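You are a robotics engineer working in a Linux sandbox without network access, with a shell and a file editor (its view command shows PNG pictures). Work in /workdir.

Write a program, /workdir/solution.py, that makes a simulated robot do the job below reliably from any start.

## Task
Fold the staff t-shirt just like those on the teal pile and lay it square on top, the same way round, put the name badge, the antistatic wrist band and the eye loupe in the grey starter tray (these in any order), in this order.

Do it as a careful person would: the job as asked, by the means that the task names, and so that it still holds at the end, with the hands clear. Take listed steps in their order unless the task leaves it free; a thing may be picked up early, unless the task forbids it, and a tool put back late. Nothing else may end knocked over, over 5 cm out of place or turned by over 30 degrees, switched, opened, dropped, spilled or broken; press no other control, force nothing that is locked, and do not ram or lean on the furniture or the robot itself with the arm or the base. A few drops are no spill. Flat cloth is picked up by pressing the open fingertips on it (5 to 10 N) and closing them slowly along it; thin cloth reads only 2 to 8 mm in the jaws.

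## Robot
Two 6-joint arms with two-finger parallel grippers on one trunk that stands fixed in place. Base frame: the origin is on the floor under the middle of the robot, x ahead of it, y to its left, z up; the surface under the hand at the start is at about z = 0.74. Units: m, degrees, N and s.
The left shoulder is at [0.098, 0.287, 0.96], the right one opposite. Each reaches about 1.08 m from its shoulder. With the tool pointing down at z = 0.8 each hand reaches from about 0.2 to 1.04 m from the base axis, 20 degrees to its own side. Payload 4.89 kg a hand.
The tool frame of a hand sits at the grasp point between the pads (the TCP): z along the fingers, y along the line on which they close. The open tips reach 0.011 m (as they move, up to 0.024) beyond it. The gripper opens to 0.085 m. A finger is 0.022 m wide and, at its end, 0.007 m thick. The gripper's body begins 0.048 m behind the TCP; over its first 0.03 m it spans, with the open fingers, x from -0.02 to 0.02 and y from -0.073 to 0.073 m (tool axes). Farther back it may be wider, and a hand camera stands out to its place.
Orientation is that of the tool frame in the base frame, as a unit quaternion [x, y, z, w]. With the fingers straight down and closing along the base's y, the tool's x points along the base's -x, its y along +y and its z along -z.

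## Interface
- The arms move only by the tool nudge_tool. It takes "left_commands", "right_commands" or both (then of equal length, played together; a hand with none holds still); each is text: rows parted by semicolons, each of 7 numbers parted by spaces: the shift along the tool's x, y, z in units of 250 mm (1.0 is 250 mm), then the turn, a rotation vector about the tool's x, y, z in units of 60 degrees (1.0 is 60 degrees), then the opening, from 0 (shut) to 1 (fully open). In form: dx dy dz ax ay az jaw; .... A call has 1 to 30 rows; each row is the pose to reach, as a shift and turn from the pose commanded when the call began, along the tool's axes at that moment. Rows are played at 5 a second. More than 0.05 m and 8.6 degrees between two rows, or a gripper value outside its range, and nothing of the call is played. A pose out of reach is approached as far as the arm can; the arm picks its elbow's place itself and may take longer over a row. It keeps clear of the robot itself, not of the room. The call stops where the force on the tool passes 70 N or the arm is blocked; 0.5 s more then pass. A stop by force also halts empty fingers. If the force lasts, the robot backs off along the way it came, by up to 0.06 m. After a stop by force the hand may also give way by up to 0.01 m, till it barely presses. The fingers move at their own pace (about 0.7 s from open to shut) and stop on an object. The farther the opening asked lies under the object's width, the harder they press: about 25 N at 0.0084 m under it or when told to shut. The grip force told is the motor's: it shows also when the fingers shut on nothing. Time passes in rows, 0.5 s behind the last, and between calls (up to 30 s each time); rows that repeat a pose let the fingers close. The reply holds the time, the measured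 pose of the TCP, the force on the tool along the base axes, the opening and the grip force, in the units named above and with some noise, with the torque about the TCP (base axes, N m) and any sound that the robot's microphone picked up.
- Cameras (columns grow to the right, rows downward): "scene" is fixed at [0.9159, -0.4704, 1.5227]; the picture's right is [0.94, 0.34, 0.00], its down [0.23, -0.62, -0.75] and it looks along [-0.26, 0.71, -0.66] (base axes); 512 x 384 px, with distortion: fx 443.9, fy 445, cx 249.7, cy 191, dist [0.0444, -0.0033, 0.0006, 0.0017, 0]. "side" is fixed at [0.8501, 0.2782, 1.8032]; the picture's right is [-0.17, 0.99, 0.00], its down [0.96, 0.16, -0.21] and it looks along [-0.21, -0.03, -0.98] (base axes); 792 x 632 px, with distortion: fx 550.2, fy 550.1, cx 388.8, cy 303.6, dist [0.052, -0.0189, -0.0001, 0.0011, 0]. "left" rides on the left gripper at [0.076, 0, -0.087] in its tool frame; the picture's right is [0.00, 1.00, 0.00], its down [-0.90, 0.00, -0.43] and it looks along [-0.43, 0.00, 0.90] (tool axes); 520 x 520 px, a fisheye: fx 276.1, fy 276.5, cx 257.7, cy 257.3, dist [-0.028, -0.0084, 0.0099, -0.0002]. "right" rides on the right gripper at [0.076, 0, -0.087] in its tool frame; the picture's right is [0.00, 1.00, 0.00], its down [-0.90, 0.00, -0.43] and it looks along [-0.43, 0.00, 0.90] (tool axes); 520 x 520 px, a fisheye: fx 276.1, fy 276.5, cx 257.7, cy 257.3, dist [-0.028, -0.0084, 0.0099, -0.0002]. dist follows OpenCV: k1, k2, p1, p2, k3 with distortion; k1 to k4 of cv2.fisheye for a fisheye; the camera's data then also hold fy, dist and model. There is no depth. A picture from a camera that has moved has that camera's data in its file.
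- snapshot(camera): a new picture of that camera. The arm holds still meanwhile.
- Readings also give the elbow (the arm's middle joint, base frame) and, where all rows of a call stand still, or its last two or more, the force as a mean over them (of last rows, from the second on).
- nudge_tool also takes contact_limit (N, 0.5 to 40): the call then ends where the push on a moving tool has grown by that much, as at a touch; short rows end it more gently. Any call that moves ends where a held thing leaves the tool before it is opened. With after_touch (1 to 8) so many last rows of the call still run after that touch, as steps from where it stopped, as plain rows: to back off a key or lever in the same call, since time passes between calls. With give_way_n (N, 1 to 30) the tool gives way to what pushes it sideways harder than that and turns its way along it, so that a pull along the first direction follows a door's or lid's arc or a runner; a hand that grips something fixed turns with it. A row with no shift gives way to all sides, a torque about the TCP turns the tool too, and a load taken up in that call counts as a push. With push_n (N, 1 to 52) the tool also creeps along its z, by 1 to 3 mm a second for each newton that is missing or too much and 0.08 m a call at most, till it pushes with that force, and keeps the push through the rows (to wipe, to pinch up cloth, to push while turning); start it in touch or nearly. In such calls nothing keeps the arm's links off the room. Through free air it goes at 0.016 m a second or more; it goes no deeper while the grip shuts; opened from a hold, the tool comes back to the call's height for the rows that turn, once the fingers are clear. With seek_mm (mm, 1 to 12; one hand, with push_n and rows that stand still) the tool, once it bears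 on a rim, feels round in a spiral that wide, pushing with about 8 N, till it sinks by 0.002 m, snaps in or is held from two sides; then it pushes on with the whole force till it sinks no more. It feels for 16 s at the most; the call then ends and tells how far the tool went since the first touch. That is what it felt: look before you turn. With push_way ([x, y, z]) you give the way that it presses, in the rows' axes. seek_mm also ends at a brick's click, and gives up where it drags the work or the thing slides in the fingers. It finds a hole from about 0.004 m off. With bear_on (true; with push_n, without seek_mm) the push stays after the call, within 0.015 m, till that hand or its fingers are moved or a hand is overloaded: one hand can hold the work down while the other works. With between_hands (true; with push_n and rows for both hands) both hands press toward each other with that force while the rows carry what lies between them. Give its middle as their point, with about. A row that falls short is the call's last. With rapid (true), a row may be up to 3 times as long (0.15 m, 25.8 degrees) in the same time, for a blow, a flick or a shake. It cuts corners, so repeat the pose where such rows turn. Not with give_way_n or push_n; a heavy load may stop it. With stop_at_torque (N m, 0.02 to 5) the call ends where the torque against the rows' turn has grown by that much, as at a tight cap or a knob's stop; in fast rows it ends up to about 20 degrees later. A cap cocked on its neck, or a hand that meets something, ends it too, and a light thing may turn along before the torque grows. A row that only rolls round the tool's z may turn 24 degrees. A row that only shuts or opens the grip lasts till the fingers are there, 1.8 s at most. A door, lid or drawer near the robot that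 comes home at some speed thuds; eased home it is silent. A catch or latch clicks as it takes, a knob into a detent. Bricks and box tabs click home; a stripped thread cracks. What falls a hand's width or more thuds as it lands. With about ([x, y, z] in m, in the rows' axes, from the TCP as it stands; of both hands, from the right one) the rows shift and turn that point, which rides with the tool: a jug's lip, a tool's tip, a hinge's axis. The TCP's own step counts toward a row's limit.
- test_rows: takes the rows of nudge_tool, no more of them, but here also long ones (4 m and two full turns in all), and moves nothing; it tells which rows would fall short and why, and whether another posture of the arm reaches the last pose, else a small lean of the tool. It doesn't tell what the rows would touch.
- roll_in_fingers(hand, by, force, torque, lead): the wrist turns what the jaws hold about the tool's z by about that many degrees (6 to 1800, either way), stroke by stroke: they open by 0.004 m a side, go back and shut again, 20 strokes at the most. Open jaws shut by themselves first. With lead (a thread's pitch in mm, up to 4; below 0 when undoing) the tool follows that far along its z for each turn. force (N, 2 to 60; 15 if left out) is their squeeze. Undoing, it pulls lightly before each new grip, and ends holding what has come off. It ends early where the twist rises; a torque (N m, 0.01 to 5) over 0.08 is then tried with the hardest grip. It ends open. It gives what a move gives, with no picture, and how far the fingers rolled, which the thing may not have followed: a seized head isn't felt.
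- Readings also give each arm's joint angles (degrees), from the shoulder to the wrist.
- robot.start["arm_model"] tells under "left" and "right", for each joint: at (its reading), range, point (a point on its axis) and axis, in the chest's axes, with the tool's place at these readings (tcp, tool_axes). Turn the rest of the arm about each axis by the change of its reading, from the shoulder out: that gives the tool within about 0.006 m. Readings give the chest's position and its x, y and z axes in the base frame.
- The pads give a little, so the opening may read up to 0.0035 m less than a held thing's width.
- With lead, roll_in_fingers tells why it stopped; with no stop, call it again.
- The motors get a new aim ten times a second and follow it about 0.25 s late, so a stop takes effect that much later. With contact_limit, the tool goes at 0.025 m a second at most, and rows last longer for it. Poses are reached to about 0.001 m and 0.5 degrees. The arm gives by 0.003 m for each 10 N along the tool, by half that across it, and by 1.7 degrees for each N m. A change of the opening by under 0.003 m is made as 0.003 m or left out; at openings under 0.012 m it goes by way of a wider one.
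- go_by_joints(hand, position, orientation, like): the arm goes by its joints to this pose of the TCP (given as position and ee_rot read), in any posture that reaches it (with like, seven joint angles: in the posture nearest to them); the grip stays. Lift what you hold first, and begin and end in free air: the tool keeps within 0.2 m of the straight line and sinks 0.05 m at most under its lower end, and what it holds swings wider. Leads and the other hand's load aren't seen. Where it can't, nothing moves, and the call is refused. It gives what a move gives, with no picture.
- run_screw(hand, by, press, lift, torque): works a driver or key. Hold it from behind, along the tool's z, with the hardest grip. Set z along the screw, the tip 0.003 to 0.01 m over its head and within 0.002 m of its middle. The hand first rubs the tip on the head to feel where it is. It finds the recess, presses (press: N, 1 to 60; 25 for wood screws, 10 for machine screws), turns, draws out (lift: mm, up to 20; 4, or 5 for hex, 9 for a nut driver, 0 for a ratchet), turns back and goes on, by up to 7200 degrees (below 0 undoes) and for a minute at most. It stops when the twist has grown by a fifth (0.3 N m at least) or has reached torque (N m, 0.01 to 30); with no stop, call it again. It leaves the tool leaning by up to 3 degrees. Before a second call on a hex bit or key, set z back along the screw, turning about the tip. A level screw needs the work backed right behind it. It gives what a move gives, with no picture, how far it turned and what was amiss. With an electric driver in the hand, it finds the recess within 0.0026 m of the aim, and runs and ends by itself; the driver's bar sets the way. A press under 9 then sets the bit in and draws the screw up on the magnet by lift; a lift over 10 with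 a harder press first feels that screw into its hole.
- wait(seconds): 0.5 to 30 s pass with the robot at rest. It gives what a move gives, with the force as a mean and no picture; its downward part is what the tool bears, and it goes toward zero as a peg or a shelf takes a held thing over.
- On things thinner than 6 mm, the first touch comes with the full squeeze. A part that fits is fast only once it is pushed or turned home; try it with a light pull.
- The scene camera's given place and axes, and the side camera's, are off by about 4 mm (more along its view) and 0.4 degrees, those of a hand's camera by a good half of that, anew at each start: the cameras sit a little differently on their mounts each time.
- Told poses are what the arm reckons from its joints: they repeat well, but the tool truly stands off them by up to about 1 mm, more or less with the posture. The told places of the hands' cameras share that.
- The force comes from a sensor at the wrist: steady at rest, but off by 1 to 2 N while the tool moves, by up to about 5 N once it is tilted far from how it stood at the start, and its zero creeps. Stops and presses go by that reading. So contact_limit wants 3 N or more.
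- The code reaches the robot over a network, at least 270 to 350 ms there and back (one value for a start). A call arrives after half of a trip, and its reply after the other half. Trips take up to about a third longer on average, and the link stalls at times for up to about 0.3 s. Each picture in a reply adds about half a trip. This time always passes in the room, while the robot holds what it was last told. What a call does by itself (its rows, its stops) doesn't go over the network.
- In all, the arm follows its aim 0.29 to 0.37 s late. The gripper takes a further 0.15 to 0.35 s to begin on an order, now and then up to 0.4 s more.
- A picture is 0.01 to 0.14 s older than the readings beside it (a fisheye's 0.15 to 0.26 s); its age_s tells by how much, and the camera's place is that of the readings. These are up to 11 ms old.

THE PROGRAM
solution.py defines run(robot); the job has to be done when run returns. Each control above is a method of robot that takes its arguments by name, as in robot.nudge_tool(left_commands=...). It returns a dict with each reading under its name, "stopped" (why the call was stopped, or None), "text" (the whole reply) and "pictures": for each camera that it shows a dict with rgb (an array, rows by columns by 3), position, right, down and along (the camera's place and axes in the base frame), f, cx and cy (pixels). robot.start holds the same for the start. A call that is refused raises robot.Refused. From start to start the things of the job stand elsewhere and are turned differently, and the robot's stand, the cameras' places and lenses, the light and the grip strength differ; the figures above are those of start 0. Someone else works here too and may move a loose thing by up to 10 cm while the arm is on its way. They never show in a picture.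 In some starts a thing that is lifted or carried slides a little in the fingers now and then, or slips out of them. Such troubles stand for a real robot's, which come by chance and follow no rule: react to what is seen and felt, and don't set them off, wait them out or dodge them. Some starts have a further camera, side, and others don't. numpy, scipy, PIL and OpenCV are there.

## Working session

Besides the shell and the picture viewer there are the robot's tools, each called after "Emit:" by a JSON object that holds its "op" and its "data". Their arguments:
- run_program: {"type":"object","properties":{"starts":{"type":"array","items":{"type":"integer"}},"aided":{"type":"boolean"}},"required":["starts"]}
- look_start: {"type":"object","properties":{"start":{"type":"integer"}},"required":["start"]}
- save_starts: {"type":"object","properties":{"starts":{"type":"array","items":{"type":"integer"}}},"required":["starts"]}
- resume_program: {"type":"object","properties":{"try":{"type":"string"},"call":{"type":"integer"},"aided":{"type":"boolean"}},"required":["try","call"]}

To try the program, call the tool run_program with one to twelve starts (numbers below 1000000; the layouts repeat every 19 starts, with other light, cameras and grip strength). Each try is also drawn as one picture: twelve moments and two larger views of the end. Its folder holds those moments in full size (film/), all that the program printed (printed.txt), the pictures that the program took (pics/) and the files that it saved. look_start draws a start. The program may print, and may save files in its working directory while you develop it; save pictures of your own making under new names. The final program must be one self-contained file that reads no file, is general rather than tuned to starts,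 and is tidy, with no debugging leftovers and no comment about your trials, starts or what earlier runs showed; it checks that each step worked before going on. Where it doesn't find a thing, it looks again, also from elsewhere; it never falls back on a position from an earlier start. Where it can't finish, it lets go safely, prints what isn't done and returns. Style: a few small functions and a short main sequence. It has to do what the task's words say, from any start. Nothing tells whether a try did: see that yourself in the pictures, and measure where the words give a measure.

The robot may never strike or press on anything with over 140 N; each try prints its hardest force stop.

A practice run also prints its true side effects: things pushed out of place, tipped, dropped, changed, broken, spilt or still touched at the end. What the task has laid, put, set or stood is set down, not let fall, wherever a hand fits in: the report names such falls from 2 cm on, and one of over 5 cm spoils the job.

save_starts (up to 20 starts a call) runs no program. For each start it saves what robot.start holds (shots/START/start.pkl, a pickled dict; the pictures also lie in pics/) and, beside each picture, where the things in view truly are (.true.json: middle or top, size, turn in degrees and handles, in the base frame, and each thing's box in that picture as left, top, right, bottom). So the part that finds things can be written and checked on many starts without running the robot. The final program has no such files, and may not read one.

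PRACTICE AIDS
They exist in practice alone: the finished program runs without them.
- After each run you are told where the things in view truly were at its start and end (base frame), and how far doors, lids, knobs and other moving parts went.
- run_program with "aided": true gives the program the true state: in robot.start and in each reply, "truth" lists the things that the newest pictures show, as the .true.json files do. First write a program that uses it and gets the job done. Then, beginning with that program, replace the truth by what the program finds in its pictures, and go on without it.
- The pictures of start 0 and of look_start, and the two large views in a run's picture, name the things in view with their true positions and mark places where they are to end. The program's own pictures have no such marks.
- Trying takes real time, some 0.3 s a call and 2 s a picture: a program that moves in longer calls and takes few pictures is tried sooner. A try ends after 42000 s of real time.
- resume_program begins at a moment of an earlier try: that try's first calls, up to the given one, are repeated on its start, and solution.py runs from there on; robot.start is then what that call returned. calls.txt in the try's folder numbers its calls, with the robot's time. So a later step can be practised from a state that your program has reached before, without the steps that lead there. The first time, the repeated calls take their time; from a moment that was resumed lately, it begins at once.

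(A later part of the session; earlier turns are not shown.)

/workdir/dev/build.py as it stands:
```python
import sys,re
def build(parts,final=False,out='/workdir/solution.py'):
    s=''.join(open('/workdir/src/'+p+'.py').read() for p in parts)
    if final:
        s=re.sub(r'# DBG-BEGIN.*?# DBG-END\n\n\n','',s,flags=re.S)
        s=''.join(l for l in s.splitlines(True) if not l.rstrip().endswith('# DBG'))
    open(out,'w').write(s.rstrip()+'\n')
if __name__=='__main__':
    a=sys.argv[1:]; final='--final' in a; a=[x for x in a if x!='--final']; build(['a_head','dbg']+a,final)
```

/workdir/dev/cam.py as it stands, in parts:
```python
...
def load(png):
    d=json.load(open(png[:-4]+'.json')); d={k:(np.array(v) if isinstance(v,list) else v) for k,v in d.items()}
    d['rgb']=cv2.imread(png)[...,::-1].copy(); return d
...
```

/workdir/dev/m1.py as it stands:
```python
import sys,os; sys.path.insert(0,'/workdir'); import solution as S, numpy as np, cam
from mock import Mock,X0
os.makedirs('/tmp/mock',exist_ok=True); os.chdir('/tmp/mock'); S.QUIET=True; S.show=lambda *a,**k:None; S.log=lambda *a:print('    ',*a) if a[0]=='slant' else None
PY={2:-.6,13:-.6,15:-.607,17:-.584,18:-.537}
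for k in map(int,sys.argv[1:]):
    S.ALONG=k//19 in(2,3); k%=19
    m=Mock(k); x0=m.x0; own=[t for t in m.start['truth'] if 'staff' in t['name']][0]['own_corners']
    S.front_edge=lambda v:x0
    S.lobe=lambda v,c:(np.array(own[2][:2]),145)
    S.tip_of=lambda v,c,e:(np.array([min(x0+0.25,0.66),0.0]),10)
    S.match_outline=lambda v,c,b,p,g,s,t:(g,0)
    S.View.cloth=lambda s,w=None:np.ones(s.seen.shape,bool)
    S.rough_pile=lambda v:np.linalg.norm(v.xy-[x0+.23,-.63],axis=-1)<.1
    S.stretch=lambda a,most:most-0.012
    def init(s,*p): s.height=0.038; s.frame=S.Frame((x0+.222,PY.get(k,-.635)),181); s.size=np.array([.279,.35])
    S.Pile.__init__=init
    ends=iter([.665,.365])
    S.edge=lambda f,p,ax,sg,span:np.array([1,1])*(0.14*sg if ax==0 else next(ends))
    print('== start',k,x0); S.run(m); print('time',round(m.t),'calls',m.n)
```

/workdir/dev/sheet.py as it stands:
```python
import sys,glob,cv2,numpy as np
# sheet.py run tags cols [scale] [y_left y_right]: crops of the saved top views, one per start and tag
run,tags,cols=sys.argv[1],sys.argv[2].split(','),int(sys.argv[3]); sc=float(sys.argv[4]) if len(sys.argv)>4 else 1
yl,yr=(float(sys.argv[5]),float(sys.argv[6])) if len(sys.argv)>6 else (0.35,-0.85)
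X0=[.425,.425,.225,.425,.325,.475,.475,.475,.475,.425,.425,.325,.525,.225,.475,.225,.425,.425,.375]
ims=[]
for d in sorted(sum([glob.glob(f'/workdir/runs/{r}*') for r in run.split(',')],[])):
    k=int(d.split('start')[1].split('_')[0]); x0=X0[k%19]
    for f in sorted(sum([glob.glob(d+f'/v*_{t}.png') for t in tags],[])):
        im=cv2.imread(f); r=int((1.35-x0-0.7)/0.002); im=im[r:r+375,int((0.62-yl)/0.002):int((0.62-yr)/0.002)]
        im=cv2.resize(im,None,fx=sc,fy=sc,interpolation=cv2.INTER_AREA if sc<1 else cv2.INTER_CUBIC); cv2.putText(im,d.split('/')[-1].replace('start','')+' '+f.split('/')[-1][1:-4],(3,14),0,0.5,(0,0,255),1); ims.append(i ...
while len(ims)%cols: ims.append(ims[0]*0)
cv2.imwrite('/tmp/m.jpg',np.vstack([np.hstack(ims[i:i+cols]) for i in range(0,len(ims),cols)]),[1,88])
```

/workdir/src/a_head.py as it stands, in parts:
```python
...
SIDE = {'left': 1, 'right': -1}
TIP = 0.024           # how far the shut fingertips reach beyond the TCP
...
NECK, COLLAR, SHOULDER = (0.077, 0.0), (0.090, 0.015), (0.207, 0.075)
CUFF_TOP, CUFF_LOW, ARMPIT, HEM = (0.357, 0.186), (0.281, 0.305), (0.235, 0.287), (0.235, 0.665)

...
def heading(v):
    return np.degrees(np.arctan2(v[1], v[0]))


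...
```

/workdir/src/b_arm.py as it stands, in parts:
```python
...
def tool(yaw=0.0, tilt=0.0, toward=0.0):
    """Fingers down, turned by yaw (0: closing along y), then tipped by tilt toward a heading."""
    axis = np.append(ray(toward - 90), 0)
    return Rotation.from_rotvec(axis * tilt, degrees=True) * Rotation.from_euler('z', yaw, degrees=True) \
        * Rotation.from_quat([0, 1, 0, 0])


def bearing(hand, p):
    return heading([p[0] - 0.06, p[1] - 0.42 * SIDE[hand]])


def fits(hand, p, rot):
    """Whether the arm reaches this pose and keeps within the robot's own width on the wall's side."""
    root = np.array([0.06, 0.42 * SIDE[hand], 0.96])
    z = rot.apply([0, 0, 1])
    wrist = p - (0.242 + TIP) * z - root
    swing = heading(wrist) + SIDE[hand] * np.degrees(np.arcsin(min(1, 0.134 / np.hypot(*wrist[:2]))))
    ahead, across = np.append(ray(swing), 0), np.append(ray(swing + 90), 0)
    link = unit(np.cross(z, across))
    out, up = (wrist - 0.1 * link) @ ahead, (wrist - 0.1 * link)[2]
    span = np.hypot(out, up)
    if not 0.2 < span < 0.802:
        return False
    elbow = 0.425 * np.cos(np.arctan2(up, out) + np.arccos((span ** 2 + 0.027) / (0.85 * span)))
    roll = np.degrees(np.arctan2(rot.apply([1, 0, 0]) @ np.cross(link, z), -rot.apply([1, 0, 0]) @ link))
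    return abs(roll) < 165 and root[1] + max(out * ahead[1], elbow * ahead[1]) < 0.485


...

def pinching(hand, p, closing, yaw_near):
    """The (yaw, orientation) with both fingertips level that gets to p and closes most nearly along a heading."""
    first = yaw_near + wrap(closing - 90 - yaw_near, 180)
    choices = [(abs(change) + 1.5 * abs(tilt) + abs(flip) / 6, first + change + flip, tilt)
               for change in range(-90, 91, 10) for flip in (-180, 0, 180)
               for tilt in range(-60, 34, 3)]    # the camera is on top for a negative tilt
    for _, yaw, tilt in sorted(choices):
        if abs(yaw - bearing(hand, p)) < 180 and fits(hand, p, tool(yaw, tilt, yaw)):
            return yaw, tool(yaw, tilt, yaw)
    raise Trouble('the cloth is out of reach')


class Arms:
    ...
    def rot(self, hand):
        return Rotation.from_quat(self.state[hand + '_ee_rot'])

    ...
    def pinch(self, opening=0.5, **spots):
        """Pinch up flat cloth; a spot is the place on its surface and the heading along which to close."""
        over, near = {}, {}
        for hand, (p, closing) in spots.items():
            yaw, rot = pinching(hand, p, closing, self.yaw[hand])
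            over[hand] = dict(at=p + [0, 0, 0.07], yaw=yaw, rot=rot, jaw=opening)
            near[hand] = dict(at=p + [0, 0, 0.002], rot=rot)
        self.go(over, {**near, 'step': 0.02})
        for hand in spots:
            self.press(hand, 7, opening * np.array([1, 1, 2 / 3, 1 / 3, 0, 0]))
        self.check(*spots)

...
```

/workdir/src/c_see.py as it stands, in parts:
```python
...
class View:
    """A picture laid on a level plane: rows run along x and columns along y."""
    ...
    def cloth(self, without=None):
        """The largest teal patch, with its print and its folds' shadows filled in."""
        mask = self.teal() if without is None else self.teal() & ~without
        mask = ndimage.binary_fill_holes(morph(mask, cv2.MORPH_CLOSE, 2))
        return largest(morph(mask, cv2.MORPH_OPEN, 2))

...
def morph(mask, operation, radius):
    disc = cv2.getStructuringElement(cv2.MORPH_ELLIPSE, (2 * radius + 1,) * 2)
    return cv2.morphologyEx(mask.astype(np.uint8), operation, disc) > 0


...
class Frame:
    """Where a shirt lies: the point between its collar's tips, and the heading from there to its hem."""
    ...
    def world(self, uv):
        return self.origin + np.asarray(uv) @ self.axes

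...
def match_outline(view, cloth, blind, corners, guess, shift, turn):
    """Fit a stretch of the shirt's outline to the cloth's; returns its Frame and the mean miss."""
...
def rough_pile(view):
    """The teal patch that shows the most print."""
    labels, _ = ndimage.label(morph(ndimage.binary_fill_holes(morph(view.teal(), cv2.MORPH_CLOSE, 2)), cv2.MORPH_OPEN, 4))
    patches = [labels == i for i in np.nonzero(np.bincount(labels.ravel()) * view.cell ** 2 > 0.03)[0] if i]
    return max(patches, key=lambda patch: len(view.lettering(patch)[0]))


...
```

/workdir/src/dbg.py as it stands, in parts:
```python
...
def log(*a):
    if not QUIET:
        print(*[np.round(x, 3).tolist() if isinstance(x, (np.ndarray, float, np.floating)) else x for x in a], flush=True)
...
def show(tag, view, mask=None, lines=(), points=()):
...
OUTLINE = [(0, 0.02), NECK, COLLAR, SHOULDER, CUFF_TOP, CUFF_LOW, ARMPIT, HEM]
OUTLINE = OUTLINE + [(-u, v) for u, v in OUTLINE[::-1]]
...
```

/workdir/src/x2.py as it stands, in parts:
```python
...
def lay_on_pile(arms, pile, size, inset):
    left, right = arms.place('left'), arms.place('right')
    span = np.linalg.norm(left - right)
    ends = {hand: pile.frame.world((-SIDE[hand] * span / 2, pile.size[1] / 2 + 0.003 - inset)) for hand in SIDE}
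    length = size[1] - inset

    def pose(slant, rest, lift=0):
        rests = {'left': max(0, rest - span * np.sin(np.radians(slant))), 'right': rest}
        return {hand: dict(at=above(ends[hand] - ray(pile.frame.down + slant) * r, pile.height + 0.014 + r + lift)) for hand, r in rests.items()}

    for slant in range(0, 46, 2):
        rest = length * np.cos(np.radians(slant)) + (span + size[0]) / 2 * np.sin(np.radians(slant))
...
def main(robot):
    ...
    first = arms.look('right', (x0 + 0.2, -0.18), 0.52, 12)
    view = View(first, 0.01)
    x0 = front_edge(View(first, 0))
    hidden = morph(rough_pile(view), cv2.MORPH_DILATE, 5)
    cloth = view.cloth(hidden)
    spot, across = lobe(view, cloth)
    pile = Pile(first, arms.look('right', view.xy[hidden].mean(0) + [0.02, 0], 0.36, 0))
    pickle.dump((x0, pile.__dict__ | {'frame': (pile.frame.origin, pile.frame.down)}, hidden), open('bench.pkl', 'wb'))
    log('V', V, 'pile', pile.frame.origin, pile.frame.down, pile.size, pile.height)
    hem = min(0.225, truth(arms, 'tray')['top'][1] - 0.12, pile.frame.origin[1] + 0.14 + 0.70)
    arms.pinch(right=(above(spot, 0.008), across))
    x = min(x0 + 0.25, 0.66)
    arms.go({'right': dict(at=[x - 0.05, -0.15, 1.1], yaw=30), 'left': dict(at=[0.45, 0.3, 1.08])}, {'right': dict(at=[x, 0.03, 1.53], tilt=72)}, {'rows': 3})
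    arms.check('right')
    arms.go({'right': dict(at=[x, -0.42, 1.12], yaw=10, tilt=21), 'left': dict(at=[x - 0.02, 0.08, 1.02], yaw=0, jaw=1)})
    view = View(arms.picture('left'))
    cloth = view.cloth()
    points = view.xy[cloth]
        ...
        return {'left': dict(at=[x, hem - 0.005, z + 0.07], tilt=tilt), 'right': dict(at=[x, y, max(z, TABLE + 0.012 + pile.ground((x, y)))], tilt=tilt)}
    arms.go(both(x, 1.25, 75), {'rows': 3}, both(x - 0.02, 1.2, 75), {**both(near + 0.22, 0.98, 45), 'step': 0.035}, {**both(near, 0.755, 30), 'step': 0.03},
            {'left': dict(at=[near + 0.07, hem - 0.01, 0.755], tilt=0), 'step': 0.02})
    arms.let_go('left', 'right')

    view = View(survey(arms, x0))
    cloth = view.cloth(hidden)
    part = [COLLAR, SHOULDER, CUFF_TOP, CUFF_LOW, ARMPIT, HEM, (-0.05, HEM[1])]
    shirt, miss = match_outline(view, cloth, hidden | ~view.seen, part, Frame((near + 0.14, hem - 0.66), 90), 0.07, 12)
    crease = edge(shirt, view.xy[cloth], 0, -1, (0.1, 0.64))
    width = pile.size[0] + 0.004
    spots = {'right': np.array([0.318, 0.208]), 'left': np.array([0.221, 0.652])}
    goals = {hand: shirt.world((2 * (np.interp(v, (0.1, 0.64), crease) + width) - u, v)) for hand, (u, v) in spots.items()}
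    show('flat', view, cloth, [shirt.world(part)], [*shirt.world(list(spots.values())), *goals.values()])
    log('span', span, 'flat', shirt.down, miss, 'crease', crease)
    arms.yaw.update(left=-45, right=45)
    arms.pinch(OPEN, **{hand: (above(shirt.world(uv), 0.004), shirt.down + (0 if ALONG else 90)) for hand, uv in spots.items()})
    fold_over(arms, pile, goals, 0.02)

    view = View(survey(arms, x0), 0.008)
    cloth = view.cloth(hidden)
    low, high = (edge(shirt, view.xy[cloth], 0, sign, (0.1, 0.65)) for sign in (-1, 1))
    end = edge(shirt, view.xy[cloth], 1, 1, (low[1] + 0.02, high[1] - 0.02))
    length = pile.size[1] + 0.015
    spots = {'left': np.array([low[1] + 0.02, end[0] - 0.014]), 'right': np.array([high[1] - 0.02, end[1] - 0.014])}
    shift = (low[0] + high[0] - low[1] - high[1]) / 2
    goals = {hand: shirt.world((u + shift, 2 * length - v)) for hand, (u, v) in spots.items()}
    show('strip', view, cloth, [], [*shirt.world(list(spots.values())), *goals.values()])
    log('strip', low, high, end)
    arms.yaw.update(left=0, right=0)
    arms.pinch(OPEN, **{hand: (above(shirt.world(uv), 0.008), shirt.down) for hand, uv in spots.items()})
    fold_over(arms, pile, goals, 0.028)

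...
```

```bash
cd /workdir; python3 - <<'E'
s=open('src/b_arm.py').read()
s=s.replace("def pinching(hand, p, closing, yaw_near):","def pinching(hand, p, closing, yaw_near, wrists):")
s=s.replace('''        if abs(yaw - bearing(hand, p)) < 180 and fits(hand, p, tool(yaw, tilt, yaw)):
            return yaw, tool(yaw, tilt, yaw)
''','''        rot = tool(yaw, tilt, yaw)
        if abs(yaw - bearing(hand, p)) < 180 and fits(hand, p, rot) \\
                and all(np.linalg.norm(wrist(p, rot) - other) > 0.21 for other in wrists):
            return yaw, rot
''')
s=s.replace('''def fits(hand''','''def wrist(p, rot):
    return p - rot.apply([0, 0, 0.242 + TIP])


def fits(hand''')
s=s.replace('''    z = rot.apply([0, 0, 1])
    wrist = p - (0.242 + TIP) * z - root
    swing = heading(wrist) + SIDE[hand] * np.degrees(np.arcsin(min(1, 0.134 / np.hypot(*wrist[:2]))))''','''    z, joint = rot.apply([0, 0, 1]), wrist(p, rot) - root
    swing = heading(joint) + SIDE[hand] * np.degrees(np.arcsin(min(1, 0.134 / np.hypot(*joint[:2]))))''')
s=s.replace("(wrist - 0.1 * link) @ ahead, (wrist - 0.1 * link)[2]","(joint - 0.1 * link) @ ahead, (joint - 0.1 * link)[2]")
s=s.replace("over, near = {}, {}","over, near, wrists = {}, {}, []")
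s=s.replace("            yaw, rot = pinching(hand, p, closing, self.yaw[hand])\n","            yaw, rot = pinching(hand, p, closing, self.yaw[hand], wrists)\n            wrists.append(wrist(p, rot))\n")
open('src/b_arm.py','w').write(s)
s=open('src/x2.py').read()
s=s.replace("(-SIDE[hand] * span / 2","(SIDE[hand] * span / 2")
s=s.replace("spots = {'left': np.array([low[1] + 0.02, end[0] - 0.014]), 'right': np.array([high[1] - 0.02, end[1] - 0.014])}","spots = {'right': np.array([high[1] - 0.02, end[1] - 0.014]), 'left': np.array([low[1] + 0.02, end[0] - 0.014])}")
open('src/x2.py','w').write(s)
E
python3 dev/build.py b_arm c_see x2; cd dev; python3 m1.py 0 2 12 5 18 50 11 2>&1 | cut -c1-250; python3 - <<'E'
import sys,glob,os; sys.path.insert(0,'/workdir'); from solution import *; import cam
os.chdir('/tmp/t'); os.system('rm -f v*.png')
for d in ['/workdir/runs/007_start12','/workdir/runs/007_start5']:
    fs=sorted(glob.glob(d+'/pics/*_right.png')); P=[cam.load(f) for f in fs]
    v=View(P[-1]); hid=morph(rough_pile(View(P[1],0.01)),cv2.MORPH_DILATE,5); c=v.cloth(hid); pts=v.xy[c]
    part = [COLLAR, SHOULDER, CUFF_TOP, CUFF_LOW, ARMPIT, HEM, (-0.05, HEM[1])]
    sh,miss=match_outline(v,c,hid|~v.seen,part,Frame((pts[:,0].min()+0.14,pts[:,1].max()-0.66),90),0.07,12); show('a',v,None,[sh.world(OUTLINE)])
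cv2.imwrite('/tmp/m.jpg',cv2.resize(np.hstack([cv2.imread(f)[110:430,180:610] for f in sorted(glob.glob('v*.png'))]),None,fx=2,fy=2,interpolation=cv2.INTER_CUBIC))
E
```

```text
== start 0 0.425
     slant 24 span 0.24400011517878095
time 143 calls 51
== start 2 0.225
     slant 0 span 0.24400010700625616
time 144 calls 51
== start 12 0.525
  !! call 32 {'arms': 0.003} {'left': [0.59, 0.2, 0.77], 'right': [0.83, 0.2, 0.77]}
  !! call 33 {'arms': 0.003} {'right': [0.83, 0.2, 0.77]}
  !! call 34 {'arms': 0.003} {'left': [0.59, 0.2, 0.77]}
  !! call 35 {'arms': 0.005} {'left': [0.6, -0.37, 0.79], 'right': [0.84, -0.38, 0.79]}
     slant 34 span 0.2440000304081517
time 144 calls 51
== start 5 0.475
     slant 28 span 0.24400000316467546
time 144 calls 51
== start 18 0.375
     slant 6 span 0.2439999446675715
time 143 calls 51
== start 12 0.525
  !! call 32 {'arms': 0.003} {'left': [0.59, 0.2, 0.77], 'right': [0.83, 0.2, 0.77]}
  !! call 33 {'arms': 0.003} {'right': [0.83, 0.2, 0.77]}
  !! call 34 {'arms': 0.003} {'left': [0.59, 0.2, 0.77]}
  !! call 35 {'arms': 0.005} {'left': [0.6, -0.37, 0.79], 'right': [0.84, -0.38, 0.79]}
     slant 34 span 0.24400009398653535
time 143 calls 51
== start 11 0.325
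     slant 14 span 0.24399998768740463
time 143 calls 51
```

View /tmp/m.jpg

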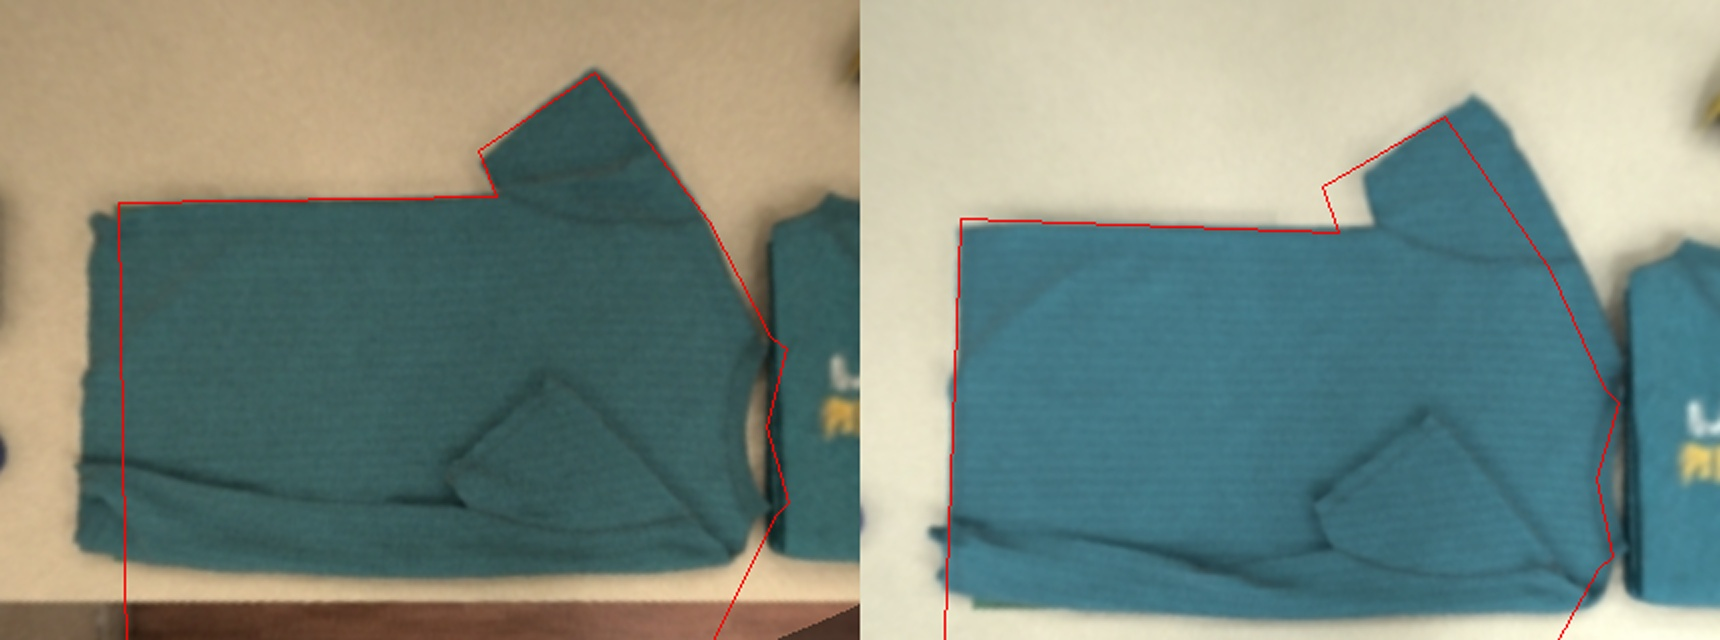

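```bash
cd /workdir; sed -i 's/(0.235, 0.665)/(0.235, 0.692)/' src/a_head.py; python3 - <<'E'
s=open('src/x2.py').read()
s=s.replace("pile.frame.origin[1] + 0.14 + 0.70","pile.frame.origin[1] + 0.14 + 0.72").replace("hem - 0.66), 90)","hem - 0.69), 90)").replace("np.array([0.221, 0.652])","np.array([0.221, 0.679])").replace("(0.1, 0.64)","(0.14, 0.66)").replace("(0.1, 0.65)","(0.12, 0.67)").replace("pile.size[1] + 0.015","pile.size[1] + 0.012")
s=s.replace("log('V', V, 'pile', pile.frame.origin, pile.frame.down, pile.size, pile.height)","log('V', V)")
open('src/x2.py','w').write(s)
E
python3 dev/build.py b_arm c_see x2; cd dev; sed -i 's/\[.665,.365\]/[.692,.365]/' m1.py; python3 m1.py 0 15 12 2>&1 | cut -c1-200
```

```text
== start 0 0.425
     slant 24 span 0.24400004030572434
time 144 calls 51
== start 15 0.225
     slant 0 span 0.24400003082732946
  !! call 46 {'left reach': -0.008} {'left': [0.27, -0.48, 0.91], 'right': [0.28, -0.73, 0.92]}
  !! call 47 {'left jump': -30.661} {'left': [0.45, 0.1, 1.07], 'right': [0.33, -0.73, 1.02]}
time 144 calls 51
== start 12 0.525
  !! call 32 {'arms': -0.006} {'left': [0.59, 0.21, 0.77], 'right': [0.83, 0.21, 0.77]}
  !! call 33 {'arms': -0.006} {'right': [0.83, 0.21, 0.77]}
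  !! call 34 {'arms': -0.006} {'left': [0.59, 0.21, 0.77]}
  !! call 35 {'arms': -0.004} {'left': [0.6, -0.41, 0.79], 'right': [0.84, -0.42, 0.79]}
     slant 34 span 0.2440000500548275
time 144 calls 51
```

Emit:
{"op": "run_program", "data": {"starts": [0,57,31,50,5,62,21,56,72,11,22,47], "aided": true}}

```text
start 0: the program ran to its end; ended at 211 s after 52 calls; force stops 0; side effects: none; picture: runs/008_start0/film.png
truly, at the start (base frame, m): teal staff t-shirt middle [0.64, -0.113, 0.784], its own corners (two of the hem, then the upper outer ends) [[0.545, -0.114, 0.744], [0.652, -0.095, 0.742], [0.55, -0.235, 0.752], [0.575, -0.048, 0.741]], the middle of its top edge [0.748, -0.153, 0.744], 12% lying open; name badge middle [0.488, 0.315, 0.748], turned 110.0 degrees; grey starter tray inside top [0.738, 0.256, 0.744], turned -106.0 degrees; antistatic wrist band middle [0.578, 0.315, 0.749], turned -102.0 degrees; eye loupe middle [0.587, 0.391, 0.757], turned -166.0 degrees
truly, at the end (base frame, m): teal staff t-shirt middle [0.619, -0.623, 0.791], its own corners (two of the hem, then the upper outer ends) [[0.76, -0.451, 0.742], [0.755, -0.731, 0.786], [0.71, -0.605, 0.796], [0.697, -0.555, 0.785]], the middle of its top edge [0.776, -0.629, 0.782], 29% lying open; name badge middle [0.488, 0.315, 0.748], turned 110.0 degrees; grey starter tray inside top [0.738, 0.256, 0.744], turned -106.0 degrees; antistatic wrist band middle [0.578, 0.315, 0.749], turned -102.0 degrees; eye loupe middle [0.587, 0.391, 0.757], turned -166.0 degrees; folded teal t-shirt middle [0.655, -0.634, 0.769], turned -89.0 degrees; folded teal t-shirt middle [0.661, -0.641, 0.749], turned -91.0 degrees; yellow screen cloth middle [0.938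, -0.684, 0.761], its own corners [[0.943, -0.575, 0.742], [0.991, -0.654, 0.747], [0.864, -0.786, 0.741], [0.895, -0.651, 0.741]], 21% lying open
V 0
span 0.649 flat 88.0 0.005 crease [-0.156, -0.165]
strip [-0.15, -0.156] [0.118, 0.119] [0.697, 0.698]
packet [-0.142, -0.164] [0.125, 0.116] [0.343, 0.352]
slant 22 span 0.242

start 57: the program ran to its end; ended at 200 s after 52 calls; force stops 0; side effects: none; picture: runs/008_start57/film.png
truly, at the start (base frame, m): teal staff t-shirt middle [0.639, -0.113, 0.784], its own corners (two of the hem, then the upper outer ends) [[0.545, -0.114, 0.744], [0.652, -0.095, 0.742], [0.55, -0.235, 0.752], [0.575, -0.048, 0.741]], the middle of its top edge [0.748, -0.154, 0.744], 12% lying open; name badge middle [0.488, 0.315, 0.748], turned 110.0 degrees; grey starter tray inside top [0.738, 0.255, 0.744], turned -106.0 degrees; antistatic wrist band middle [0.578, 0.314, 0.749], turned -102.0 degrees; eye loupe middle [0.587, 0.391, 0.757], turned -166.0 degrees; grey starter tray middle [0.738, 0.255, 0.755], turned -106.0 degrees
truly, at the end (base frame, m): teal staff t-shirt middle [0.614, -0.609, 0.793], its own corners (two of the hem, then the upper outer ends) [[0.747, -0.432, 0.742], [0.748, -0.704, 0.785], [0.678, -0.625, 0.798], [0.687, -0.547, 0.789]], the middle of its top edge [0.775, -0.628, 0.784], 28% lying open; name badge middle [0.488, 0.315, 0.748], turned 110.0 degrees; grey starter tray inside top [0.738, 0.255, 0.744], turned -106.0 degrees; antistatic wrist band middle [0.578, 0.314, 0.749], turned -102.0 degrees; eye loupe middle [0.587, 0.391, 0.757], turned -166.0 degrees; folded teal t-shirt middle [0.655, -0.634, 0.769], turned -89.0 degrees; folded teal t-shirt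 middle [0.661, -0.641, 0.749], turned -91.0 degrees
V 3
span 0.659 flat 89.0 0.005 crease [-0.15, -0.138]
strip [-0.152, -0.137] [0.104, 0.136] [0.703, 0.692]
packet [-0.149, -0.174] [0.134, 0.108] [0.342, 0.351]
slant 22 span 0.247

start 31: the program ran to its end; ended at 184 s after 52 calls; force stops 0; side effects: none; picture: runs/008_start31/film.png
truly, at the start (base frame, m): teal staff t-shirt middle [0.754, -0.072, 0.784], its own corners (two of the hem, then the upper outer ends) [[0.66, -0.081, 0.744], [0.765, -0.052, 0.742], [0.676, -0.201, 0.752], [0.685, -0.012, 0.741]], the middle of its top edge [0.866, -0.103, 0.744], 12% lying open; name badge middle [0.598, 0.396, 0.748], turned 164.0 degrees; grey starter tray inside top [0.87, 0.359, 0.744], turned -91.0 degrees; antistatic wrist band middle [0.682, 0.286, 0.749], turned 95.0 degrees; eye loupe middle [0.686, 0.393, 0.757], turned 89.0 degrees
truly, at the end (base frame, m): teal staff t-shirt middle [0.707, -0.594, 0.788], its own corners (two of the hem, then the upper outer ends) [[0.796, -0.435, 0.742], [0.835, -0.666, 0.784], [0.764, -0.585, 0.803], [0.768, -0.433, 0.754]], the middle of its top edge [0.867, -0.585, 0.781], 31% lying open; name badge middle [0.598, 0.396, 0.748], turned 164.0 degrees; grey starter tray inside top [0.87, 0.359, 0.744], turned -91.0 degrees; antistatic wrist band middle [0.682, 0.286, 0.749], turned 95.0 degrees; eye loupe middle [0.686, 0.393, 0.757], turned 89.0 degrees; folded teal t-shirt middle [0.755, -0.634, 0.769], turned -89.0 degrees; folded teal t-shirt middle [0.761, -0.641, 0.749], turned -91.0 degrees; yellow screen cloth middle [1.038, -0.684, 0.761], its own corners [[1.042, -0.575, 0.742], [1.091, -0.655, 0.747], [0.963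, -0.786, 0.741], [0.994, -0.651, 0.741]], 21% lying open
V 1
span 0.657 flat 90.0 0.003 crease [-0.136, -0.136]
strip [-0.136, -0.136] [0.138, 0.145] [0.693, 0.693]
packet [-0.138, -0.159] [0.136, 0.136] [0.334, 0.345]
slant 32 span 0.259

start 50: the program ran to its end; ended at 205 s after 52 calls; force stops 0; side effects: none; picture: runs/008_start50/film.png
truly, at the start (base frame, m): teal staff t-shirt middle [0.754, -0.072, 0.784], its own corners (two of the hem, then the upper outer ends) [[0.66, -0.081, 0.744], [0.765, -0.052, 0.742], [0.676, -0.201, 0.752], [0.685, -0.012, 0.741]], the middle of its top edge [0.866, -0.103, 0.744], 12% lying open; name badge middle [0.598, 0.396, 0.748], turned 164.0 degrees; grey starter tray inside top [0.87, 0.359, 0.744], turned -91.0 degrees; antistatic wrist band middle [0.682, 0.286, 0.749], turned 95.0 degrees; eye loupe middle [0.686, 0.393, 0.757], turned 89.0 degrees
truly, at the end (base frame, m): teal staff t-shirt middle [0.714, -0.597, 0.792], its own corners (two of the hem, then the upper outer ends) [[0.81, -0.484, 0.742], [0.81, -0.662, 0.785], [0.758, -0.617, 0.804], [0.812, -0.43, 0.741]], the middle of its top edge [0.865, -0.62, 0.781], 28% lying open; name badge middle [0.598, 0.396, 0.748], turned 164.0 degrees; grey starter tray inside top [0.87, 0.359, 0.744], turned -91.0 degrees; antistatic wrist band middle [0.682, 0.286, 0.749], turned 95.0 degrees; eye loupe middle [0.686, 0.393, 0.757], turned 89.0 degrees; folded teal t-shirt middle [0.755, -0.634, 0.769], turned -89.0 degrees; folded teal t-shirt middle [0.761, -0.641, 0.749], turned -91.0 degrees
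V 2
span 0.637 flat 92.667 0.005 crease [-0.155, -0.124]
strip [-0.16, -0.12] [0.097, 0.145] [0.686, 0.689]
packet [-0.152, -0.18] [0.11, 0.101] [0.332, 0.353]
slant 34 span 0.248

start 5: the program ran to its end; ended at 214 s after 52 calls; force stops 0; side effects: none; picture: runs/008_start5/film.png
truly, at the start (base frame, m): teal staff t-shirt middle [0.759, -0.101, 0.784], its own corners (two of the hem, then the upper outer ends) [[0.665, -0.112, 0.744], [0.769, -0.081, 0.742], [0.683, -0.232, 0.752], [0.688, -0.043, 0.741]], the middle of its top edge [0.871, -0.13, 0.744], 12% lying open; name badge middle [0.566, 0.398, 0.748], turned 125.0 degrees; grey starter tray inside top [0.788, 0.408, 0.744], turned -99.0 degrees; antistatic wrist band middle [0.612, 0.289, 0.749], turned 149.0 degrees; eye loupe middle [0.638, 0.405, 0.757], turned -84.0 degrees
truly, at the end (base frame, m): teal staff t-shirt middle [0.656, -0.61, 0.794], its own corners (two of the hem, then the upper outer ends) [[0.771, -0.488, 0.747], [0.792, -0.679, 0.781], [0.72, -0.584, 0.794], [0.716, -0.485, 0.773]], the middle of its top edge [0.822, -0.624, 0.781], 27% lying open; name badge middle [0.566, 0.398, 0.748], turned 125.0 degrees; grey starter tray inside top [0.788, 0.408, 0.744], turned -99.0 degrees; antistatic wrist band middle [0.612, 0.289, 0.749], turned 149.0 degrees; eye loupe middle [0.638, 0.405, 0.757], turned -84.0 degrees; folded teal t-shirt middle [0.703, -0.635, 0.769], turned -87.0 degrees; folded teal t-shirt middle [0.708, -0.64, 0.749], turned -90.0 degrees; yellow screen cloth middle [0.988, -0.684, 0.761], its own corners [[0.992, -0.575, 0.742], [1.041, -0.655, 0.747], [0.913, -0.786, 0.741], [0.944, -0.651, 0.741]], 21% lying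 open
V 0
span 0.658 flat 89.667 0.004 crease [-0.155, -0.137]
strip [-0.154, -0.129] [0.122, 0.147] [0.685, 0.687]
packet [-0.145, -0.171] [0.13, 0.129] [0.337, 0.346]
slant 26 span 0.262

start 62: the program ran to its end; ended at 24 s after 7 calls; force stops 0; side effects: none; picture: runs/008_start62/film.png
truly, at the start (base frame, m): teal staff t-shirt middle [0.759, -0.101, 0.784], its own corners (two of the hem, then the upper outer ends) [[0.665, -0.112, 0.744], [0.769, -0.081, 0.742], [0.683, -0.232, 0.752], [0.688, -0.043, 0.741]], the middle of its top edge [0.871, -0.13, 0.744], 12% lying open; name badge middle [0.566, 0.398, 0.748], turned 125.0 degrees; grey starter tray inside top [0.788, 0.408, 0.744], turned -99.0 degrees; antistatic wrist band middle [0.612, 0.289, 0.749], turned 149.0 degrees; eye loupe middle [0.638, 0.405, 0.757], turned -84.0 degrees
truly, at the end (base frame, m): teal staff t-shirt middle [0.648, 0.011, 0.779], its own corners (two of the hem, then the upper outer ends) [[0.572, -0.018, 0.741], [0.668, -0.003, 0.742], [0.543, 0.043, 0.786], [0.705, -0.047, 0.741]], the middle of its top edge [0.544, 0.037, 0.758], 12% lying open; name badge middle [0.566, 0.398, 0.748], turned 125.0 degrees; grey starter tray inside top [0.788, 0.408, 0.744], turned -99.0 degrees; antistatic wrist band middle [0.612, 0.289, 0.749], turned 149.0 degrees; eye loupe middle [0.638, 0.405, 0.757], turned -84.0 degrees
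V 3
FAILED Trouble('stopped in row 22 (right hand): the held thing left the tool; the commanded pose is now the measured one') [580, 494, 192]

start 21: the program ran to its end; ended at 4 s after 1 calls; force stops 0; side effects: none; picture: runs/008_start21/film.png
truly, at the start (base frame, m): teal staff t-shirt middle [0.467, -0.084, 0.784], its own corners (two of the hem, then the upper outer ends) [[0.373, -0.091, 0.745], [0.478, -0.066, 0.742], [0.384, -0.211, 0.752], [0.4, -0.023, 0.741]], the middle of its top edge [0.577, -0.119, 0.744], 12% lying open; name badge middle [0.297, 0.359, 0.748], turned 175.0 degrees; grey starter tray inside top [0.562, 0.31, 0.744], turned -94.0 degrees; antistatic wrist band middle [0.375, 0.289, 0.749], turned 55.0 degrees; eye loupe middle [0.421, 0.435, 0.757], turned -71.0 degrees; grey starter tray middle [0.562, 0.31, 0.755], turned -94.0 degrees
truly, at the end (base frame, m): teal staff t-shirt middle [0.467, -0.084, 0.784], its own corners (two of the hem, then the upper outer ends) [[0.373, -0.091, 0.745], [0.478, -0.066, 0.742], [0.384, -0.211, 0.752], [0.4, -0.023, 0.741]], the middle of its top edge [0.577, -0.119, 0.744], 12% lying open; name badge middle [0.297, 0.359, 0.748], turned 175.0 degrees; grey starter tray inside top [0.562, 0.31, 0.744], turned -94.0 degrees; antistatic wrist band middle [0.375, 0.289, 0.749], turned 55.0 degrees; eye loupe middle [0.421, 0.435, 0.757], turned -71.0 degrees; grey starter tray middle [0.562, 0.31, 0.755], turned -94.0 degrees
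FAILED Trouble('stopped in row 10 (right hand): the arm was blocked; the commanded pose is now the measured one') [580, 482, 225, 192]

start 56: the program ran to its end; ended at 216 s after 52 calls; force stops 0; side effects: none; picture: runs/008_start56/film.png
truly, at the start (base frame, m): teal staff t-shirt middle [0.562, -0.065, 0.784], its own corners (two of the hem, then the upper outer ends) [[0.468, -0.062, 0.745], [0.575, -0.047, 0.742], [0.467, -0.183, 0.752], [0.501, 0.003, 0.741]], the middle of its top edge [0.669, -0.11, 0.744], 12% lying open; name badge middle [0.441, 0.39, 0.748], turned 127.0 degrees; grey starter tray inside top [0.679, 0.367, 0.744], turned -104.0 degrees; antistatic wrist band middle [0.527, 0.335, 0.749], turned -82.0 degrees; eye loupe middle [0.486, 0.489, 0.757], turned -65.0 degrees
truly, at the end (base frame, m): teal staff t-shirt middle [0.578, -0.54, 0.79], its own corners (two of the hem, then the upper outer ends) [[0.705, -0.388, 0.779], [0.731, -0.68, 0.776], [0.657, -0.531, 0.789], [0.683, -0.412, 0.79]], the middle of its top edge [0.738, -0.588, 0.783], 32% lying open; name badge middle [0.441, 0.39, 0.748], turned 127.0 degrees; grey starter tray inside top [0.679, 0.367, 0.744], turned -104.0 degrees; antistatic wrist band middle [0.527, 0.335, 0.749], turned -82.0 degrees; eye loupe middle [0.486, 0.489, 0.757], turned -65.0 degrees; folded teal t-shirt middle [0.606, -0.534, 0.769], turned -87.0 degrees; folded teal t-shirt middle [0.611, -0.539, 0.749], turned -90.0 degrees
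V 2
span 0.649 flat 93.0 0.005 crease [-0.148, -0.124]
strip [-0.157, -0.119] [0.092, 0.135] [0.708, 0.697]
packet [-0.165, -0.168] [0.104, 0.112] [0.351, 0.346]
slant 2 span 0.241

start 72: the program ran to its end; ended at 171 s after 44 calls; force stops 0; side effects: staff tee is still touched; picture: runs/008_start72/film.png
truly, at the start (base frame, m): teal staff t-shirt middle [0.466, -0.092, 0.784], its own corners (two of the hem, then the upper outer ends) [[0.372, -0.086, 0.744], [0.48, -0.075, 0.742], [0.367, -0.207, 0.752], [0.407, -0.023, 0.741]], the middle of its top edge [0.571, -0.141, 0.744], 12% lying open; name badge middle [0.306, 0.328, 0.748], turned -43.0 degrees; grey starter tray inside top [0.552, 0.24, 0.744], turned -93.0 degrees; antistatic wrist band middle [0.401, 0.277, 0.749], turned -93.0 degrees; eye loupe middle [0.405, 0.361, 0.757], turned -103.0 degrees; grey starter tray middle [0.552, 0.24, 0.755], turned -93.0 degrees
truly, at the end (base frame, m): teal staff t-shirt middle [0.491, -0.442, 0.987], its own corners (two of the hem, then the upper outer ends) [[0.317, -0.462, 0.833], [0.611, -0.446, 0.839], [0.518, -0.441, 0.877], [0.502, -0.415, 0.945]], the middle of its top edge [0.509, -0.412, 0.806], 8% lying open; name badge middle [0.306, 0.328, 0.748], turned -43.0 degrees; grey starter tray inside top [0.552, 0.24, 0.744], turned -93.0 degrees; antistatic wrist band middle [0.401, 0.277, 0.749], turned -93.0 degrees; eye loupe middle [0.405, 0.361, 0.757], turned -103.0 degrees; folded teal t-shirt middle [0.45, -0.605, 0.769], turned -89.0 degrees
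V 3
span 0.643 flat 88.0 0.004 crease [-0.154, -0.152]
strip [-0.157, -0.151] [0.1, 0.123] [0.695, 0.689]
packet [-0.153, -0.187] [0.112, 0.112] [0.346, 0.357]
slant 0 span 0.263
FAILED Refused('row 1 steps farther than a row can; nothing moved') [580, 570, 471, 190, 161, 68, 54]

start 11: the program ran to its end; ended at 216 s after 52 calls; force stops 0; side effects: none; picture: runs/008_start11/film.png
truly, at the start (base frame, m): teal staff t-shirt middle [0.521, -0.081, 0.784], its own corners (two of the hem, then the upper outer ends) [[0.427, -0.079, 0.744], [0.534, -0.063, 0.742], [0.428, -0.2, 0.752], [0.459, -0.014, 0.741]], the middle of its top edge [0.628, -0.125, 0.744], 12% lying open; name badge middle [0.417, 0.381, 0.748], turned 149.0 degrees; grey starter tray inside top [0.637, 0.309, 0.744], turned -102.0 degrees; antistatic wrist band middle [0.492, 0.292, 0.749], turned -111.0 degrees; eye loupe middle [0.508, 0.44, 0.757], turned -168.0 degrees; grey starter tray middle [0.637, 0.309, 0.755], turned -102.0 degrees
truly, at the end (base frame, m): teal staff t-shirt middle [0.541, -0.615, 0.795], its own corners (two of the hem, then the upper outer ends) [[0.67, -0.488, 0.759], [0.612, -0.723, 0.785], [0.622, -0.608, 0.786], [0.639, -0.49, 0.789]], the middle of its top edge [0.714, -0.632, 0.781], 29% lying open; name badge middle [0.417, 0.381, 0.748], turned 149.0 degrees; grey starter tray inside top [0.637, 0.309, 0.744], turned -102.0 degrees; antistatic wrist band middle [0.492, 0.292, 0.749], turned -111.0 degrees; eye loupe middle [0.508, 0.44, 0.757], turned -168.0 degrees; folded teal t-shirt middle [0.555, -0.634, 0.769], turned -89.0 degrees; folded teal t-shirt middle [0.561, -0.641, 0.749], turned -91.0 degrees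; grey starter tray middle [0.637, 0.309, 0.755], turned -102.0 degrees; yellow screen cloth middle [0.838, -0.684, 0.761], its own corners [[0.842, -0.575, 0.742], [0.891, -0.655, 0.747], [0.763, -0.786, 0.741], [0.794, -0.651, 0.741]], 21% lying open
V 0
span 0.628 flat 93.0 0.005 crease [-0.165, -0.11]
strip [-0.16, -0.103] [0.106, 0.157] [0.681, 0.675]
packet [-0.148, -0.175] [0.12, 0.104] [0.332, 0.353]
slant 12 span 0.248

start 22: the program ran to its end; ended at 209 s after 52 calls; force stops 0; side effects: none; picture: runs/008_start22/film.png
truly, at the start (base frame, m): teal staff t-shirt middle [0.625, -0.138, 0.784], its own corners (two of the hem, then the upper outer ends) [[0.531, -0.125, 0.744], [0.64, -0.122, 0.742], [0.518, -0.246, 0.752], [0.572, -0.064, 0.741]], the middle of its top edge [0.726, -0.195, 0.744], 12% lying open; name badge middle [0.496, 0.344, 0.748], turned 163.0 degrees; grey starter tray inside top [0.727, 0.387, 0.744], turned -95.0 degrees; antistatic wrist band middle [0.585, 0.312, 0.749], turned -86.0 degrees; eye loupe middle [0.575, 0.43, 0.757], turned -67.0 degrees
truly, at the end (base frame, m): teal staff t-shirt middle [0.649, -0.598, 0.792], its own corners (two of the hem, then the upper outer ends) [[0.724, -0.485, 0.742], [0.711, -0.68, 0.781], [0.748, -0.674, 0.792], [0.703, -0.512, 0.785]], the middle of its top edge [0.806, -0.496, 0.78], 33% lying open; name badge middle [0.496, 0.344, 0.748], turned 163.0 degrees; grey starter tray inside top [0.727, 0.387, 0.744], turned -95.0 degrees; antistatic wrist band middle [0.585, 0.312, 0.749], turned -86.0 degrees; eye loupe middle [0.575, 0.43, 0.757], turned -67.0 degrees; folded teal t-shirt middle [0.655, -0.634, 0.769], turned -89.0 degrees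; folded teal t-shirt middle [0.661, -0.641, 0.749], turned -91.0 degrees
V 1
span 0.659 flat 79.667 0.006 crease [-0.134, -0.216]
strip [-0.125, -0.225] [0.151, 0.054] [0.678, 0.7]
packet [-0.122, -0.137] [0.146, 0.153] [0.336, 0.328]
slant 22 span 0.251

start 47: the program ran to its end; ended at 129 s after 33 calls; force stops 1, the hardest at 70 N; side effects: staff tee is still touched; picture: runs/008_start47/film.png
truly, at the start (base frame, m): teal staff t-shirt middle [0.691, -0.113, 0.784], its own corners (two of the hem, then the upper outer ends) [[0.597, -0.114, 0.745], [0.704, -0.095, 0.742], [0.601, -0.235, 0.752], [0.628, -0.048, 0.741]], the middle of its top edge [0.8, -0.154, 0.744], 12% lying open; name badge middle [0.488, 0.31, 0.748], turned -77.0 degrees; grey starter tray inside top [0.75, 0.308, 0.744], turned -92.0 degrees; antistatic wrist band middle [0.561, 0.288, 0.749], turned -96.0 degrees; eye loupe middle [0.617, 0.408, 0.757], turned -27.0 degrees
truly, at the end (base frame, m): teal staff t-shirt middle [0.582, -0.164, 0.748], its own corners (two of the hem, then the upper outer ends) [[0.556, 0.178, 0.757], [0.649, 0.178, 0.76], [0.587, -0.305, 0.773], [0.629, -0.301, 0.746]], the middle of its top edge [0.609, -0.469, 0.742], 48% lying open; name badge middle [0.488, 0.31, 0.748], turned -77.0 degrees; grey starter tray inside top [0.751, 0.309, 0.744], turned -92.0 degrees; antistatic wrist band middle [0.561, 0.288, 0.749], turned -96.0 degrees; eye loupe middle [0.617, 0.408, 0.757], turned -27.0 degrees; grey starter tray middle [0.751, 0.309, 0.755], turned -92.0 degrees
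V 2
span 0.633 flat 91.333 0.004 crease [-0.165, -0.144]
strip [-0.167, -0.14] [0.085, 0.117] [0.687, 0.703]
FAILED Trouble('stopped in row 16 (right hand): the force on the tool passed its limit at 70 N (the readings are from after the stop); the commanded pose is now the measured one') [580, 558, 208, 192]
```

```bash
cd /workdir; python3 dev/sheet.py 008 flat,strip,packet,done 4 0.75 0.3 -0.85; python3 - <<'E'
import cv2,glob,numpy as np
X0=[.425,.425,.225,.425,.325,.475,.475,.475,.475,.425,.425,.325,.525,.225,.475,.225,.425,.425,.375]
rows=[]
for k in (0,57,31,50,5,56,11,22):
    d=f'/workdir/runs/008_start{k}'; x0=X0[k%19]; r=[]
    for t,(yl,yr),dp in (('flat',(0.27,-0.6),0.6),('strip',(0.27,-0.6),0.6),('packet',(-0.1,-0.6),0.6),('done',(-0.35,-0.85),0.6)):
        im=cv2.imread(glob.glob(d+f'/v*_{t}.png')[0]); a=int((1.35-x0-0.55)/0.002); r.append(im[a:a+290,int((0.62-yl)/0.002):int((0.62-yr)/0.002)])
    r=np.hstack(r); cv2.putText(r,str(k),(3,20),0,0.7,(0,0,255),2); rows.append(r)
cv2.imwrite('/tmp/m.jpg',np.vstack(rows[:4])); cv2.imwrite('/tmp/m2.jpg',np.vstack(rows[4:]))
E
```

```text
(no output)
```

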